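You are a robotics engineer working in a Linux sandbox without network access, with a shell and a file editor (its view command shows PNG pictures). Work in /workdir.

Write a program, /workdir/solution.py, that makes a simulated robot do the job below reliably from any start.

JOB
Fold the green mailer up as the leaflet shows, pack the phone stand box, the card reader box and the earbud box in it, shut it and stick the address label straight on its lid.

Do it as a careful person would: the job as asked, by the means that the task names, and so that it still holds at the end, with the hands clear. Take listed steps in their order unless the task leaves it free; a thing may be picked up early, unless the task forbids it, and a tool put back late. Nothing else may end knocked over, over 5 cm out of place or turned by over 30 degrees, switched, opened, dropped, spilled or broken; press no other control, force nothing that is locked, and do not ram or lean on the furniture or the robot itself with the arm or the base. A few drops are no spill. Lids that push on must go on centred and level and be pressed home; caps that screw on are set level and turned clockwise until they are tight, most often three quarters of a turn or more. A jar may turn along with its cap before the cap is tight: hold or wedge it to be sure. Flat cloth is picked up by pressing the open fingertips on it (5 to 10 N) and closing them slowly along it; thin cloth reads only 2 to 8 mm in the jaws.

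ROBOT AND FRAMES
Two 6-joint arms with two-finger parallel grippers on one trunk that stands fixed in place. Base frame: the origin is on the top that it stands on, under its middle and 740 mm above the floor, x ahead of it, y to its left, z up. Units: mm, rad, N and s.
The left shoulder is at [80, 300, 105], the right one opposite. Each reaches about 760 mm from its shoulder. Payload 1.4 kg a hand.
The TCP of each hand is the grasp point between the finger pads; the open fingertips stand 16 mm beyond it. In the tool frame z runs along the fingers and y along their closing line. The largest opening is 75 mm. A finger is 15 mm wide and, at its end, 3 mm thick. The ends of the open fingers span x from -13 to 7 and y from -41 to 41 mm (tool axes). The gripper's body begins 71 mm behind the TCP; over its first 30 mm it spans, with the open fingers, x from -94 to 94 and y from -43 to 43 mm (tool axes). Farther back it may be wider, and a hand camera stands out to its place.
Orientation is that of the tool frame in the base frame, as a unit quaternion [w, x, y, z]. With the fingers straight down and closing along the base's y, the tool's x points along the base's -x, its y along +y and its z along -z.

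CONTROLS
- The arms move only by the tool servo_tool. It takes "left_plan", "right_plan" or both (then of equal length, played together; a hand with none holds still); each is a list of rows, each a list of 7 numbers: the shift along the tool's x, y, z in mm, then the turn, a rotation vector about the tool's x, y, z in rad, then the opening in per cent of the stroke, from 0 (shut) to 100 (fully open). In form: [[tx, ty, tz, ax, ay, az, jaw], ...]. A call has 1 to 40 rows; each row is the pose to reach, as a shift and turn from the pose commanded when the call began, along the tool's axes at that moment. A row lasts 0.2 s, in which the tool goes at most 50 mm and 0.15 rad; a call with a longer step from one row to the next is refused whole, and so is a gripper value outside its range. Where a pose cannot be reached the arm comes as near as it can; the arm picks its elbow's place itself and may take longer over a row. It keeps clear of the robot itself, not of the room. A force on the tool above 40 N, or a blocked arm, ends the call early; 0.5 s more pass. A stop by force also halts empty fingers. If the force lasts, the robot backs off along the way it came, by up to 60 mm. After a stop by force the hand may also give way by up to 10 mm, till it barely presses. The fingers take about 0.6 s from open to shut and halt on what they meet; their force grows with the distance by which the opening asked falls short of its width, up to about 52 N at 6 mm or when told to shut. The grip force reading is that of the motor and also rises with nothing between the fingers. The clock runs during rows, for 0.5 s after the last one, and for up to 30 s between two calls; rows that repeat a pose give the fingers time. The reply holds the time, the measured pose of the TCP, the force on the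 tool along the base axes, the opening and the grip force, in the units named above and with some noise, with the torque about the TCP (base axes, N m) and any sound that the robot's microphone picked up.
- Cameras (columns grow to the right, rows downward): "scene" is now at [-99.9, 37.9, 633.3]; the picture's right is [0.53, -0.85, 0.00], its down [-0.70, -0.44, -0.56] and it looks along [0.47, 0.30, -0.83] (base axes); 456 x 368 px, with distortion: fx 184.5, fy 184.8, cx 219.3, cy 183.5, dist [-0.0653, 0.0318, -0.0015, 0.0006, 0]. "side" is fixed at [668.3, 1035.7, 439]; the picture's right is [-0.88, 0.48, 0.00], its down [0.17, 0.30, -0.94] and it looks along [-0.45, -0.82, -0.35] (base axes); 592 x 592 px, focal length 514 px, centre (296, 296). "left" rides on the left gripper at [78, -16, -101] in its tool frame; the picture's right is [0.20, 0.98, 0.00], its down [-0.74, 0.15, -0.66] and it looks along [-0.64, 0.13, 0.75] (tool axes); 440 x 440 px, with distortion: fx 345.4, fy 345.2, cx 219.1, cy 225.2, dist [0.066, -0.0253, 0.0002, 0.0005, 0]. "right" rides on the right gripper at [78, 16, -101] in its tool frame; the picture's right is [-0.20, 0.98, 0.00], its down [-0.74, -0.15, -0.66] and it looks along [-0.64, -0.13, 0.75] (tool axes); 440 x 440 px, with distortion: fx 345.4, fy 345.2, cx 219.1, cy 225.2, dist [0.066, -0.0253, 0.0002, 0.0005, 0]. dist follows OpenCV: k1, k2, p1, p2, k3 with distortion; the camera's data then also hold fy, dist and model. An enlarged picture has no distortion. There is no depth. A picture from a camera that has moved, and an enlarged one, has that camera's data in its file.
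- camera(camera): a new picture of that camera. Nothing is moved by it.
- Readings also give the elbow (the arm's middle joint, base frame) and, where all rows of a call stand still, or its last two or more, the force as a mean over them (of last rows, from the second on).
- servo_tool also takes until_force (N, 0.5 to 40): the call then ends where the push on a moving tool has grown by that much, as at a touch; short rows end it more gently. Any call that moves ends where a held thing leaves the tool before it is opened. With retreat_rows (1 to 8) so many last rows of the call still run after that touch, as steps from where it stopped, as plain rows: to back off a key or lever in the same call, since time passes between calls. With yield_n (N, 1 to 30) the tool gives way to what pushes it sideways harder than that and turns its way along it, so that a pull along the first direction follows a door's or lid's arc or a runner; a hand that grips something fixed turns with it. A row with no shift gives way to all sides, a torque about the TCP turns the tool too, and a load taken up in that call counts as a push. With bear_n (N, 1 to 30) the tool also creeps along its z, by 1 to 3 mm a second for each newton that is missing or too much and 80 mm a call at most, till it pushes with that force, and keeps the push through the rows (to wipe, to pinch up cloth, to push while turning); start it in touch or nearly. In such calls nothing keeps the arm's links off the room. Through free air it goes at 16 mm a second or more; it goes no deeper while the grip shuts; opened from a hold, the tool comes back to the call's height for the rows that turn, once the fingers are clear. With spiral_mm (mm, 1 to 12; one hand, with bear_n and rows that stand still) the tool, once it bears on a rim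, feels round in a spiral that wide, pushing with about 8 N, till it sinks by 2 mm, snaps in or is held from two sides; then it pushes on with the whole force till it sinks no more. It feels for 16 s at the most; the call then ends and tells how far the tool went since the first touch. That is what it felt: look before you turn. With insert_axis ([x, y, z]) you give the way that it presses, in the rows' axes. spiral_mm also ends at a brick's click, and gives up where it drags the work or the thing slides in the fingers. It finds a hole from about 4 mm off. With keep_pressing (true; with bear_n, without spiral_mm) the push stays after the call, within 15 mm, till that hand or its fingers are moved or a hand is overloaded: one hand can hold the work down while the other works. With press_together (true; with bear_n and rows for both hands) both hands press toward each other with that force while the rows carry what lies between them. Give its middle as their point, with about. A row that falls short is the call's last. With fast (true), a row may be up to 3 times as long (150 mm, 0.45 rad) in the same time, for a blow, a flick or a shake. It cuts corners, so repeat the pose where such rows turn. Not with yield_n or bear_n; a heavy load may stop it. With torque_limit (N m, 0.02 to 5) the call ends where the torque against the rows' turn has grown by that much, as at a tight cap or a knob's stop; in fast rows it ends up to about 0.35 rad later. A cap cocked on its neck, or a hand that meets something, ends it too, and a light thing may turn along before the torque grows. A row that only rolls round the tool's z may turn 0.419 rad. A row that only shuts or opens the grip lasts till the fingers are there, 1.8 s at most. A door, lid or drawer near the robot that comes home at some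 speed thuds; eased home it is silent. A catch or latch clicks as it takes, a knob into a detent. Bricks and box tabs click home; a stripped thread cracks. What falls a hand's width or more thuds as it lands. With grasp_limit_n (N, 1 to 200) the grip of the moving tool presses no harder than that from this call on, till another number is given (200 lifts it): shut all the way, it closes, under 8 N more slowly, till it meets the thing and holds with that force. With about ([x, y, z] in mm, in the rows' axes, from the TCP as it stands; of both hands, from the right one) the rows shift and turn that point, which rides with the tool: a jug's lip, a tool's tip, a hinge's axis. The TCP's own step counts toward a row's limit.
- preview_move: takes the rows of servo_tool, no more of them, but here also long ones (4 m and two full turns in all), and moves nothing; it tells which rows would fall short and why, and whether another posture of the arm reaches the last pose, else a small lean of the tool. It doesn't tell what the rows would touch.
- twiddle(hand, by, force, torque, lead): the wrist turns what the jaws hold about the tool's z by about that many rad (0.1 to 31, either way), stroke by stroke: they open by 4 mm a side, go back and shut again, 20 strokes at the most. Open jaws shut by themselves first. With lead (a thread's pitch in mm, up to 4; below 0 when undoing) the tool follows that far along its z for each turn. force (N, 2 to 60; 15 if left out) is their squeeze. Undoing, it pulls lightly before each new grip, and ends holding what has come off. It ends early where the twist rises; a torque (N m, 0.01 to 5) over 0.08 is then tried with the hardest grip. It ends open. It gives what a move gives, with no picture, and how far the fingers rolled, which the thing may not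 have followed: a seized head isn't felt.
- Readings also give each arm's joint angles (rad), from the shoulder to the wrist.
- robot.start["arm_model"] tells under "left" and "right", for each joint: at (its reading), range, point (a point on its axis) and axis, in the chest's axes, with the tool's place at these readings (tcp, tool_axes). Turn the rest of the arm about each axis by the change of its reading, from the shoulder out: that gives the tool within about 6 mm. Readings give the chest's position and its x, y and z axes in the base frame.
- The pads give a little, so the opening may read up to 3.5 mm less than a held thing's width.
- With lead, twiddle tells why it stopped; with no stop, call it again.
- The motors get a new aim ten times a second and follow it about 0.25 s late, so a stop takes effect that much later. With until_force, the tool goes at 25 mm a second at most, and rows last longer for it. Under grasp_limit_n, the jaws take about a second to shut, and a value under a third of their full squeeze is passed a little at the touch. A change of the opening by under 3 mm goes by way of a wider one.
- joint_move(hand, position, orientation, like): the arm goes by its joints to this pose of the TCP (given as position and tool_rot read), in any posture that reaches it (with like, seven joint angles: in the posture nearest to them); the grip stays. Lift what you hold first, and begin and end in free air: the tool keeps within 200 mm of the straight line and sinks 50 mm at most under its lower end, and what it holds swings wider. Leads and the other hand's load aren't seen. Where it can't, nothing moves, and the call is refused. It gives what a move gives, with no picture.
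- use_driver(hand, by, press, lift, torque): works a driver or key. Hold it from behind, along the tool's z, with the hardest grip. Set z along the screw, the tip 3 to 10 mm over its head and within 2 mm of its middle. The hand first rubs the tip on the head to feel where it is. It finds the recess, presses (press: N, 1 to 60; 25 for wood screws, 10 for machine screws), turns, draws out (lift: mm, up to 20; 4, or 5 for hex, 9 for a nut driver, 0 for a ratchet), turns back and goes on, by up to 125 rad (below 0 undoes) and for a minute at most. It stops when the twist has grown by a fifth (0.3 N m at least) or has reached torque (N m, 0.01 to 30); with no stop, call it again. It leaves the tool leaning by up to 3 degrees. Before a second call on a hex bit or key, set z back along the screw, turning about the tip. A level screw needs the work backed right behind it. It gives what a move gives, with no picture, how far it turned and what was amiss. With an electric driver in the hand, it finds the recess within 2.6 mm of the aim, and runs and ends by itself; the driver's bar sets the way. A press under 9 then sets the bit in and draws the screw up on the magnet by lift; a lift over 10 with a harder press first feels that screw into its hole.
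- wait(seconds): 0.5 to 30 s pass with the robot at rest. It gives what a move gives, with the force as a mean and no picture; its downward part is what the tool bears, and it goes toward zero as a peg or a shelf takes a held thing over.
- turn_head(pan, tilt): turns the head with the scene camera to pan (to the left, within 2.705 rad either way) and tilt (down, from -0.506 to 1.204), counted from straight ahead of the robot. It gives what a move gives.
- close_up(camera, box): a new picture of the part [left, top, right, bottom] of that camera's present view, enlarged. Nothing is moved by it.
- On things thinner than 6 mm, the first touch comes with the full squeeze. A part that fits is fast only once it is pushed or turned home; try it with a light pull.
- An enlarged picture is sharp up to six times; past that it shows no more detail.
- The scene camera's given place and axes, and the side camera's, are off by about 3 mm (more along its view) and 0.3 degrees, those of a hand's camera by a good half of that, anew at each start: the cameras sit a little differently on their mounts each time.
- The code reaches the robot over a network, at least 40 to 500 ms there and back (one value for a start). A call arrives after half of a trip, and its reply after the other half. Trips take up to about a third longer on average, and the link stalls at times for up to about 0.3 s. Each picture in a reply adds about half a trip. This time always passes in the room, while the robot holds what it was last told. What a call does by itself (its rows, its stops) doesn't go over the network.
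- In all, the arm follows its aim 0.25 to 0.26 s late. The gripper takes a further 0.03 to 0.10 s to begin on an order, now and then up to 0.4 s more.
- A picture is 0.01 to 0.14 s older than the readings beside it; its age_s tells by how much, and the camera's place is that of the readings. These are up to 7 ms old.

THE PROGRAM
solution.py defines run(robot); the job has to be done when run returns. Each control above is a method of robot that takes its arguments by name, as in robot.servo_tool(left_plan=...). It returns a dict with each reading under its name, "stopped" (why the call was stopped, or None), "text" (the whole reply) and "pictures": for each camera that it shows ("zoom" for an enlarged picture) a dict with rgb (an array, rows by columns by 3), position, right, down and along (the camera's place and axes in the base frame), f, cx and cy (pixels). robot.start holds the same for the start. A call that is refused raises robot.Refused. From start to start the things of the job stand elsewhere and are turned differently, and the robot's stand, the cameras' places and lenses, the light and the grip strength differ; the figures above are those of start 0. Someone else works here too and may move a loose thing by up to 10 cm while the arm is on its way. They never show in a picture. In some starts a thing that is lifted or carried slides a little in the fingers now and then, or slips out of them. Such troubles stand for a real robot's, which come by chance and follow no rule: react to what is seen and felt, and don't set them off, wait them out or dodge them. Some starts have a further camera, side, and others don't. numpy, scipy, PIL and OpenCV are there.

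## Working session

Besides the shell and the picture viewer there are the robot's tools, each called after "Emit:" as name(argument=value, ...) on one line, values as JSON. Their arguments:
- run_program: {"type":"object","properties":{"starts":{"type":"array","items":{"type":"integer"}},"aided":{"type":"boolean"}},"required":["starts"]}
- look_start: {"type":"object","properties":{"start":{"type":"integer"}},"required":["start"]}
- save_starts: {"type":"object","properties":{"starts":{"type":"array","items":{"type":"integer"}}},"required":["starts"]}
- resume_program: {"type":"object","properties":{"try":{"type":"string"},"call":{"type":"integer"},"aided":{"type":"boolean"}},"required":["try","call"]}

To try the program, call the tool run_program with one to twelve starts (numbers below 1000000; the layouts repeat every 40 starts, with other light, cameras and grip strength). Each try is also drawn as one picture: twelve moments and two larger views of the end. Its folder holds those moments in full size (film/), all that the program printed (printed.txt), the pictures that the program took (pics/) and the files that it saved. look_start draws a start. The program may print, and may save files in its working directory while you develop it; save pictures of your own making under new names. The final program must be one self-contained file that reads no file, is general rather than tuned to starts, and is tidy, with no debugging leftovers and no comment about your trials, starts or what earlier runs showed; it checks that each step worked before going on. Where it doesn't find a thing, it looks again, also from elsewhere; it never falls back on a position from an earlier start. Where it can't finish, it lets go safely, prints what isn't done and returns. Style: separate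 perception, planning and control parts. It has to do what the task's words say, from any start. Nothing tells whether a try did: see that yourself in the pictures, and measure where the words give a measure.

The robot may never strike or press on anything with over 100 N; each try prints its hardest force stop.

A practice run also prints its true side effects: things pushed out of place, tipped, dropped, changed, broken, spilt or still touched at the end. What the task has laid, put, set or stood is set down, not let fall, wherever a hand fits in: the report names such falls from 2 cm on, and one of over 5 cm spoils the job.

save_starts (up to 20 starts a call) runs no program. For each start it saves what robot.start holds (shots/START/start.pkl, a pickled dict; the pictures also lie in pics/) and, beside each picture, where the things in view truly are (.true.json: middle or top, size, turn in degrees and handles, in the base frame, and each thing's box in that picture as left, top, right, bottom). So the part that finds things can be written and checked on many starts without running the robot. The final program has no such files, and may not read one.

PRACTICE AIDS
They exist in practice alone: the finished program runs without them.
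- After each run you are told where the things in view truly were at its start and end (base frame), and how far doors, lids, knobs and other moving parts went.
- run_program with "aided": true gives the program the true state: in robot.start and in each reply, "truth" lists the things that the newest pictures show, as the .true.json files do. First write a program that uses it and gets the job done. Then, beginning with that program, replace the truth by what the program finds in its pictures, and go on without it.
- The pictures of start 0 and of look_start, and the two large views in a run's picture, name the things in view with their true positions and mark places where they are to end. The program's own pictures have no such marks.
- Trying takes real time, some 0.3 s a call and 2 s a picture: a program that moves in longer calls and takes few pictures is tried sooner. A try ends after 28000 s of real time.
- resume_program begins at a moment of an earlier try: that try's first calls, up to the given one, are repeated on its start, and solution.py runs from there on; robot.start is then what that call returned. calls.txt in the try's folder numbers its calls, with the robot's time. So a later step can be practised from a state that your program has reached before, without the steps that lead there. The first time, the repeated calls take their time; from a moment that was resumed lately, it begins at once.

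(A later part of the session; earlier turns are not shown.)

View /workdir/m.png

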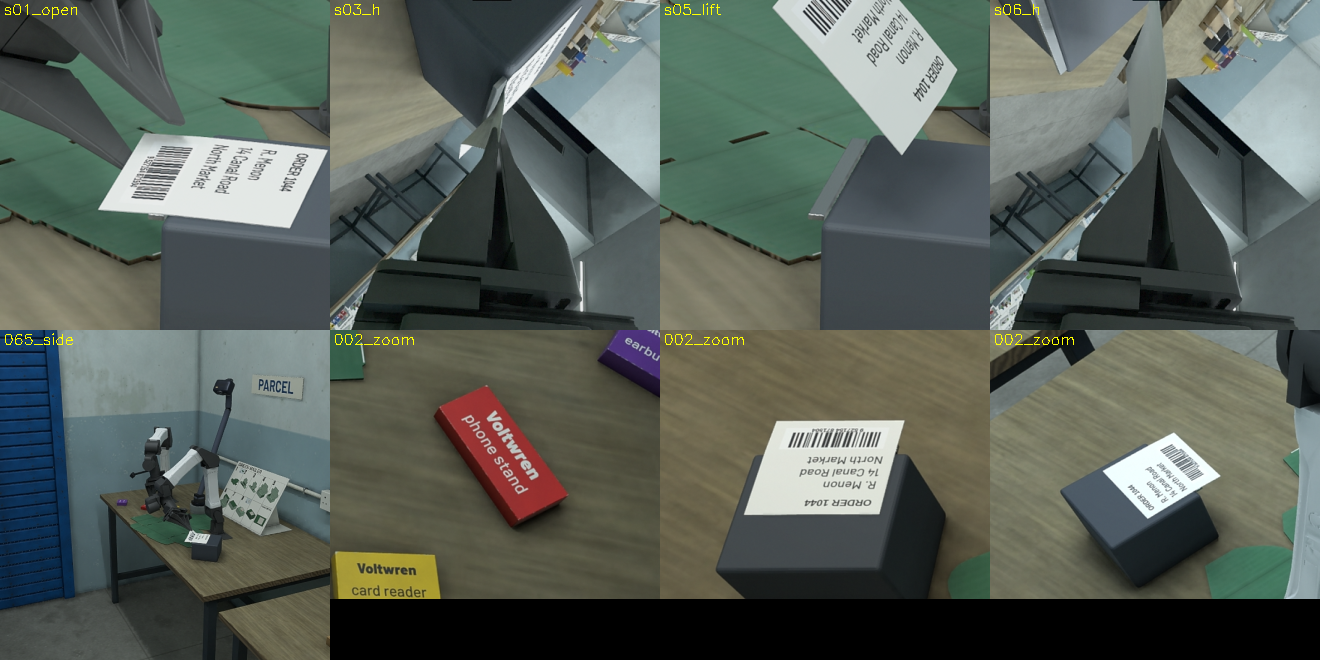

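```bash
cd /workdir; wc -l dev/p*.py dev/e.py dev/x.py; cat dev/p8_job.py; cat dev/e.py; cat dev/x.py
```

```text
   170 dev/p0_geom.py
   358 dev/p1_see.py
   173 dev/p1_v1.py
   288 dev/p1_v2.py
   136 dev/p2_arm.py
    86 dev/p2_old.py
   189 dev/p3_ctl.py
   394 dev/p4_plan.py
   522 dev/p5_moves.py
   252 dev/p5_old.py
   286 dev/p5_v2.py
   198 dev/p6_v2.py
   412 dev/p6_work.py
   368 dev/p7_eyes.py
   330 dev/p7_v1.py
   205 dev/p8_job.py
    21 dev/e.py
   107 dev/x.py
  4495 total


# ----------------------------------------------------------------------------
# The job, step by step
# ----------------------------------------------------------------------------

class Job(Hands):

    def __init__(self, robot):
        arms = Arms(robot)
        super().__init__(arms, Eyes(arms))
        self.loose = ["label", *ITEMS]

    def attempt(self, step, *args, tries=5):
        """Runs a step; after trouble it frees the hands, looks again and starts the step anew."""
        self.room.caution = 0
        for self.failures in range(tries):
            try:
                return step(*args)
            except Trouble as trouble:
                print(f"{step.__name__}: {trouble}")
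                self.come_free()
                self.room.caution += 7 * ("would meet" in str(trouble))
                if self.failures == tries - 1:
                    raise
                self.look_round()

    def look(self, hand=None, worked=()):
        """Looks at the mailer from a hand and from the head, and from elsewhere till the creases worked on have been seen."""
        eyes = self.eyes
        if hand:
            eyes.track(eyes.hand_view(hand), worked)
        eyes.track(eyes.head_view(apply(eyes.place, (-50, 0, 40)), 230), [name for name in worked if eyes.doubt(name) > 3.5])
        self.refresh()
        for name in list(worked) * 2:
            if eyes.doubt(name) > 3.5 and self.go_to_see(hand, name):
                eyes.track(eyes.hand_view(hand), [name])
                self.refresh()

    def go_to_see(self, hand, name):
        """Takes a hand's camera to a place nearby from which a panel's edges show."""
        arm, poses = self.arms[hand], panel_poses(self.room.place, self.angles)
        aim = apply(poses[name], (*PANELS[name].outline.mean(0), 0))
        q = lookouts(self.room, self.angles, hand, arm.mount, [aim], (200, 330), self.rng, [self.balls(other(hand))])
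        way = np.linalg.norm(q - arm.true_q, axis=1)
        q, way = q[np.argsort(way)[:15]], np.sort(way)[:15]
        shown = np.array([np.sum(CARD_SHAPE.edges(poses, (T @ arm.mount)[:3, 3])[0] == list(PANELS).index(name)) for T in arm.kin.forward(q)])
        orders = [[(hand, q[i], arm.jaw)] for i in np.argsort(12 * way - np.minimum(shown, 25))[:3] if shown[i] >= 10]
        if orders:
            self.travel(*orders)
        return bool(orders)

    def confirm(self, hand, least):
        """Looks whether some creases have kept at least so many degrees."""
        self.look(hand, list(least))
        for name, angle in least.items():
            if self.angles[name] + self.angles.get("top" + name[-1], 0) * ("inner" in name) < angle:
                raise Trouble(f"the {name} panel did not stay folded")

    def look_round(self):
        self.look()
        view = self.eyes.whole_view()
        self.eyes.ground.add(view)
        for name in self.loose:
            self.eyes.find_box(view, name)
        self.refresh()

    def survey(self):
        """Finds the things, and learns how each arm errs by looking at the blank from several postures."""
        eyes, view = self.eyes, self.eyes.scene_view(self.eyes.head)
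        if not eyes.find_blank(view):
            raise Trouble("the mailer was not found")
        for name in ("label", *ITEMS):
            eyes.find_box(view, name)
        self.refresh()
        aims = apply(self.room.place, [(x, y, 0) for x in (-90, 0, 80) for y in (-130, 0, 130)])
        for hand in sorted(HANDS, key=lambda h: np.linalg.norm(self.arms[h].tip - aims[4])):
            arm, used = self.arms[hand], []
            self.make_way(other(hand), [np.array([[*aims[4][:2], z, 200] for z in (100, 300)])])
            for _ in range(8):
                q = lookouts(self.room, {}, hand, arm.mount, aims, (260, 380), self.rng, [self.balls(other(hand))])
                fresh = np.min([np.minimum(np.linalg.norm(q - each, axis=1), 1.3) for each in used], 0) if used else 0
                self.travel([(hand, q[np.argmax(fresh - 0.3 * np.linalg.norm(q - arm.true_q, axis=1))], FULL)])
                if eyes.fit(eyes.hand_view(hand), "mailer", rough=len(used) < 3):
                    used.append(arm.true_q)
                self.refresh()
                if len(used) == 5:
                    break
            else:
                raise Trouble(f"the {hand} arm could not be calibrated")
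        for point in ((200, -500), (-350, -300), (-350, 300), (200, 500), self.room.place[:2, 3]):
            view = eyes.turn_head(point)
            eyes.ground.add(view)
            for name in ("label", *ITEMS):
                if name not in eyes.belief:
                    eyes.find_box(view, name)
        self.room.table, self.room.fixtures = eyes.ground.outline(), eyes.ground.fixtures()
        self.refresh()

    def park(self, name, places):
        """Moves a box out of the way of the blank at some places, if it is in it."""
        box = self.room.things[name]
        if distance_to_blank(box.corners[:, :2], places).min() < 70:
            plan = plan_transfer(self.room, self.angles, name, parking(self.room, self.eyes.ground, name, places))
            if plan:
                T = self.transfer(plan, name)
                self.eyes.belief.put(name, [*T[:2, 3], yaw_of(T)], [4, 4, 0.08])
                found = self.eyes.find_box(self.eyes.hand_view(plan.hand), name) or self.eyes.find_box(self.eyes.whole_view(), name)
                self.refresh()
                if not found:
                    raise Trouble(f"the {name} was lost on the way")

    def planned(self, plan):
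        if plan is None:
            raise Trouble("no way to do it was found")
        return plan

    def arranged(self, places, planner, *args):
        """A plan for a move. Where it cannot be done as the mailer lies, that is first moved to one of some places."""
        places = sorted(places, key=lambda place: np.dot(gap(self.room.place, place), (1, 150)))
        plan = planner(self.room, self.angles, *args)
        while plan is None and places:
            place = places.pop(0)
            if self.room.card_clearance(place, self.angles) > 5 and planner(self.room.at(place), self.angles, *args):
                self.move_mailer(place, 10)
                plan = planner(self.room, self.angles, *args)
        return self.planned(plan)

    def lift(self, name, wanted):
        """Pinches a flap up till it rests at an angle."""
        plan = self.arranged(FLAT_PLACES * (name != "front"), plan_pinch, name)
        self.pinch(plan, name, wanted)
        self.confirm(plan.hand, {name: wanted - 6})

    def move_mailer(self, goal, tolerance=30):
        for _ in range(5):
            distance, turn = gap(self.room.place, goal)
            if distance + 150 * turn < tolerance:
                return
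            plan = self.planned(plan_slide(self.room, self.angles, goal))
            self.slide(plan)
            self.look(plan.hand)
        raise Trouble("the mailer did not follow")

    def stand_front(self):
        plan = self.arranged(FLAT_PLACES, plan_bend_front)
        self.bend_front(plan, 15)
        self.confirm(plan.hand, {"front": 76})

    def lift_back(self):
        plan = self.arranged(FLAT_PLACES, plan_crease_back)
        self.crease_back(plan, 14)
        self.confirm(plan.hand, {"back": 25})

    def stand_back(self):
        plan = self.arranged(BACK_PLACES, plan_fold_back)
        self.fold(plan, 15, "back", 86)
        self.confirm(plan.hand, {"back": 74})

    def turn_ear(self, name):
        plan = self.arranged(EAR_PLACES, plan_ear, name)
        self.fold(plan, 10, name, 80)
        self.confirm(plan.hand, {name: 55})

    def curl(self, tag):
        plan = self.arranged(EAR_PLACES, plan_curl, tag)
        self.fold(plan, 3, "outer" + tag, 50)
        self.confirm(plan.hand, {"outer" + tag: 32})

    def lock_side(self, tag):
        plan = self.arranged(SIDE_PLACES[tag], plan_roll, tag)
        self.roll(plan, tag)
        self.confirm(plan.hand, {"outer" + tag: 82, "inner" + tag: 160})

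    def turn_wing(self, name):
        plan = self.arranged(WING_PLACES[name[-1]], plan_wing, name)
        self.fold(plan, 18, name, 95)
        self.confirm(plan.hand, {name: 84})

    def pack(self, name):
        """Puts a box in the middle of the mailer, on what lies there."""
        plan = self.arranged(PACK_PLACES, plan_pack, name)
        T = self.transfer(plan, name)
        if not (self.eyes.sees_top(self.eyes.hand_view(plan.hand), name, T) or self.eyes.sees_top(self.eyes.head_view(T[:3, 3], 120), name, T)):
            raise Trouble(f"the {name} is not seen in the mailer")
        self.loose.remove(name)
        self.eyes.belief.forget(name)
        self.room.filled += ITEMS[name].size[2]
        self.refresh()

    def crease_lid(self):
        plan = self.arranged(LID_PLACES, plan_bend_tuck)
        self.bend_tuck(plan)
        self.confirm(plan.hand, {"tuck": 35})

    def shut_lid(self):
        plan = self.planned(plan_tuck_in(self.room, self.angles))
        self.tuck_in(plan, 15)
        self.confirm(plan.hand, {"lid": 85})

    def stick_label(self):
        plan = self.planned(plan_label(self.room, self.angles, flat_pose(*self.eyes.belief["label"])))
        if not self.take_label(plan):
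            raise Trouble("the label did not come off")
        self.lay_label(plan)
def main(robot):
    c=X.get(robot,1); W=FLAT_PLACES[0]
    c.do('survey',c.survey)
    for n in ITEMS:
        if n in c.room.things: c.do('park '+n[:4],c.park,n,[blend(c.room.place,W,t) for t in (0,.5,1)]+[EAR_PLACES[0],SIDE_PLACES['+'][0],SIDE_PLACES['-'][0]])
    c.do('pf',c.lift,'front',45,tries=4)
    c.do('slide',c.move_mailer,W,15)
    for t in '-+': c.do('pi'+t,c.lift,'inner'+t,20,tries=3)
    c.do('bend',c.stand_front)
    c.do('crease',c.lift_back)
    c.do('back',c.stand_back)
    for n in ('front ear-','back ear-','front ear+','back ear+'): c.do(n,c.turn_ear,n)
    for t in '-+': c.do('curl'+t,c.curl,t)
    for t in '-+':
        c.do('roll'+t,c.lock_side,t,tries=2)
    for t in '+-': c.do('wing'+t,c.turn_wing,'wing'+t)
    for n in ITEMS:
        if n in c.room.things: c.do(n,c.pack,n)
    c.do('tb',c.crease_lid,tries=1)
    c.do('ti',c.shut_lid,tries=1)
    c.do('label',c.stick_label,tries=1)

# ---- dev experiment helper (aided)
import os
TN={'front':'front wall','back':'back wall','lid':'lid','tuck':'tuck flap'}
for t_,s_ in (('+','right'),('-','left')):
    for a_,b_ in (('front ear','front ear'),('back ear','back ear'),('outer','outer wall'),('top','wall top'),('inner','inner wall'),('wing','lid wing')): TN[a_+t_]=s_+' '+b_
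class Proxy:
    def __init__(s,robot): s.r=robot; s.n=0; s.start=robot.start; s.Refused=robot.Refused; s.tr={}; s.last=[]; s.t=0; s.note(robot.start)
    def note(s,r):
        T=r.get('truth') or []; s.truth=T; s.t=r.get('time_s',s.t)
        for t in T: s.tr[t['name'].replace('green mailer ','')]=t
        s.last=[t['name'].replace('green mailer ','') for t in T]
        for l in r.get('text','').splitlines():
            if 'heard' in l or 'sound' in l.lower(): print('  SOUND',l[:100])
    def __getattr__(s,k):
        def f(**a): s.n+=1; r=getattr(s.r,k)(**a); s.note(r); return r
        return f
def ang(a): return ' '.join('%s=%.0f'%(k.replace('ront ear','e').replace('ack ear','e'),v) for k,v in a.items() if abs(v)>1.5)
class XE(Eyes):
    TRUE=True; LOG=False
    def truth_angles(s): R=s.robot; return {n:R.tr[t]['now'] for n,t in TN.items() if t in R.last}
    def track(s,view,worked=()):
        R=s.robot; ta=s.truth_angles(); before=copy.deepcopy(s.belief)
        if 'TW' in globals():
            M=TW.body('floor'); s.expect(TW.angles(),0.7,place=flat_pose(*M[:2,3],yaw_of(M))@shift(TW.P.get('off',(0,0,0)))); s.belief.blur('mailer',[.3,.3,.003],slice(3)); return True
        t=time.time(); ok=Eyes.track(s,view,worked); met=s.belief.met; o=''; A=s.angles
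        if 'green mailer' in R.last:
            m=R.tr['green mailer']; o='err %s %.1f t%.0f'%(np.round(s.place[:2,3]-m['centre'][:2]).astype(int),wrap(np.degrees(yaw_of(s.place))-m['yaw'],90),m.get('tilt',0))
        off={n:a for n,a in ta.items() if abs(A[n]-a)>6 and n[:3]!='top'}
        s.k=getattr(s,'k',0)+1; s.off={**{n:a for n,a in getattr(s,'off',{}).items() if n not in ta},**off}
        print('   see%d'%s.k,view.source,ok,'%d/%d'%(met.sum(),len(met)),o,'%.1fs'%(time.time()-t),*['%s=%.0f~%.0f(%.0f)'%(n.replace(' ear','e'),A[n],s.doubt(n),a) for n,a in off.items()])
        v=copy.copy(view); v.eye=None; v.known={}; v.smooth=v.shares=None
        dump((v,before['mailer'],before.spread('mailer'),s.belief['mailer'],ta,ok,R.truth),'v%03d.pkl'%s.k)
        return ok
def fix(c):
    for d in (c.room.things,c.room.fixtures):
        for v in d.values(): Solid.__init__(v,v.pose,v.outline,v.low,v.high)
    c.room.__dict__.setdefault('filled',0); c.room.caution=0; c.failures=0; return c
class X(Job):
    @staticmethod
    def get(robot,verbose=1):
        P=Proxy(robot)
        if 'arm_model' in robot.start and robot.start.get('time_s',0)<2:
            c=X.__new__(X); A=Arms(P); Hands.__init__(c,A,XE(A)); c.loose=['label',*ITEMS]; c.done=[]; c.n=0; c.side=View(robot.start['pictures']['side']) if 'side' in robot.start['pictures'] else None
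        else:
            t0=robot.start['time_s']; print('t0',t0)
            for f in sorted(glob.glob('/workdir/runs/*/ck_*.pkl'),key=lambda f:(abs(float(f.split('_')[-1][:-4])-t0)//3,-int(f.split('/')[3][:3])))[:12]:
                c,P.n,P.tr=undump(f); e=max(np.abs(c.arms[h].q-np.array(robot.start[h+'_joint angles'])[JOINTS]).max() for h in HANDS)
                if e<.02: break
            else: raise Exception('no checkpoint')
            print('resumed',f)
        if 'TW' in globals():
            M=TW.body('floor'); c.eyes.belief.put('mailer',np.r_[M[:2,3],yaw_of(M),np.zeros(len(CARD_SHAPE.creases))],np.full(3+len(CARD_SHAPE.creases),.01)); c.expect(TW.angles(),.7)
            for h in HANDS: c.eyes.belief.put(h,0*Kinematics.SPREAD,Kinematics.SPREAD*.01)
            for n in TW.loose:
                if n in ITEMS and np.linalg.norm(TW.body(n)[:2,3]-M[:2,3])<30: c.room.filled=54; c.loose.remove(n)
                elif n in ITEMS: B=TW.body(n); c.eyes.belief.put(n,[*B[:2,3],yaw_of(B)],[1,1,.01])
            c.eyes.recall(c.eyes.belief); c.refresh(); X.look_round=X.look; c.first=os.environ['FROM']; c.side=None
        fix(c)
        c.robot=c.arms.robot=c.eyes.robot=P; c.verbose=verbose; c.room.__dict__.setdefault('filled',0); c.__dict__.setdefault('loose',['label',*ITEMS]); c.__dict__.setdefault('holding',None); return c
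    def do(s,tag,f,*a,tries=4):
        if getattr(s,'first',None) in (tag,None): s.first=None
        if tag in s.done or s.first: return
        t=time.time(); s.attempt(f,*a,tries=tries); s.done.append(tag); s.obs(tag); P=s.robot; s.arms.wait(0.5)
        s.robot=s.arms.robot=s.eyes.robot=None
        dump((s,P.n,P.tr),'ck_%s_%.1f.pkl'%(tag.replace(' ','_'),P.t)); s.robot=s.arms.robot=s.eyes.robot=P
        M=s.room.place; print('DONE',tag,'call',P.n,'t=%.0f'%P.t,np.round(M[:2,3]),'%.0f'%np.degrees(yaw_of(M)),ang(s.angles))
    def look(s,*h,**k):
        Job.look(s,*h,**k); bad={n:a for n,a in getattr(s.eyes,'off',{}).items() if abs(s.angles[n]-a)>14}; s.eyes.off={}
        if bad and s.FIX: print('FIX',{n:'%.0f>%.0f'%(s.angles[n],a) for n,a in bad.items()}); s.expect(bad,2)
    FIX=True
    def way(s,hand,start,goal,openings,solids,balls,load=None):
        w=Job.way(s,hand,start,goal,openings,solids,balls,load)
        if not w:
            kin=s.arms[hand].kin; f=lambda q,o:'%.0f/%.0f'%(clearance(arm_balls(kin,q[None],o),solids)[0],robot_clearance(kin,arm_balls(kin,q[None],o),balls)[0])
            print('   noway',hand,np.round(np.degrees(start)),f(start,openings[0]),np.round(np.degrees(goal)),f(goal,openings[1]))
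            s.nw=getattr(s,'nw',0)+1; dump((hand,kin,start,goal,openings,solids,balls,load),'noway%d.pkl'%s.nw)
        return w
    def obs(s,tag): pass
    def snap(s,P,half=100,tag=''):
        if s.side is None: return
        c=s.side; uv=c.project(np.array(P,float)); k=c.f[0]*half/apply(inv(c.pose),P)[2]
        try: r=s.arms.take(s.robot.close_up(camera='side',box=[int(uv[0]-k),int(uv[1]-k),int(uv[0]+k),int(uv[1]+k)]))
        except s.robot.Refused: return
        s.save(r['pictures']['zoom'],tag)
    def cam(s,cam,tag=''): s.save(s.arms.take(s.robot.camera(camera=cam))['pictures'][cam],tag)
    def save(s,p,tag):
        s.n+=1; cv2.imwrite('s%02d_%s.png'%(s.n,tag.replace(' ','_')),(255*(p['rgb'][:,:,::-1]/255.)**0.7).astype(np.uint8))
    def trace(s,h,st,effort,lag):
        if not s.verbose: return
        if st.tag=='feel': print('  feel %.1f'%lag); return
        if s.verbose==2 and st.tag=='down': s.snap(s.arms[h].tip,55,'down')
        A=s.arms; R=s.robot; a=A[h]; B=inv(s.room.place); now={n:R.tr[t]['now'] for n,t in TN.items() if t in R.last and (abs(R.tr[t]['now']-s.angles.get(n,0))>2.5 or abs(st.angles.get(n,0)-s.angles.get(n,0))>2.5)}
        m=R.tr.get('green mailer'); err=apply(B@a.pose,st.spot)-apply(st.pose,st.spot)
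        print(' ',st.tag or '',np.round(apply(B@a.pose,st.spot)).astype(int),'e',np.round(err).astype(int),'f%.0f l%.1f'%(effort,lag),'w%.1f g%.0f'%(a.opening,a.grip),np.round(B[:3,:3]@a.force).astype(int),'M%s y%.0f t%.0f'%(np.round(apply(B,m['centre'])[:2]).astype(int),wrap(m['yaw']-np.degrees(yaw_of(s.room.place)),90),m.get('tilt',0)) if 'green mailer' in R.last else '',ang(now))
    def planned(s,plan):
        plan=Job.planned(s,plan)
        f=lambda T:'b%.0f d%.0f'%(bearing_of(T[:3,2]),np.degrees(np.arcsin(-T[2,2])))
        if s.verbose: print('PLAN',plan.hand,'%.1f'%plan.cost,f(plan.stations[0].pose),'->',f(plan.stations[-1].pose),'hold '+str(np.round(apply(plan.holder[-2].pose,(0,0,TIP))[:2]))+f(plan.holder[-2].pose) if plan.holder else '')
        return plan

import sys,traceback
def run(robot):
    out=sys.stdout; sys.stdout=open('log.txt','w',1)
    try: main(robot)
    except Exception as e: traceback.print_exc(limit=-3,file=sys.stdout); print(repr(e)[:100],file=out)
    finally: sys.stdout=out
```

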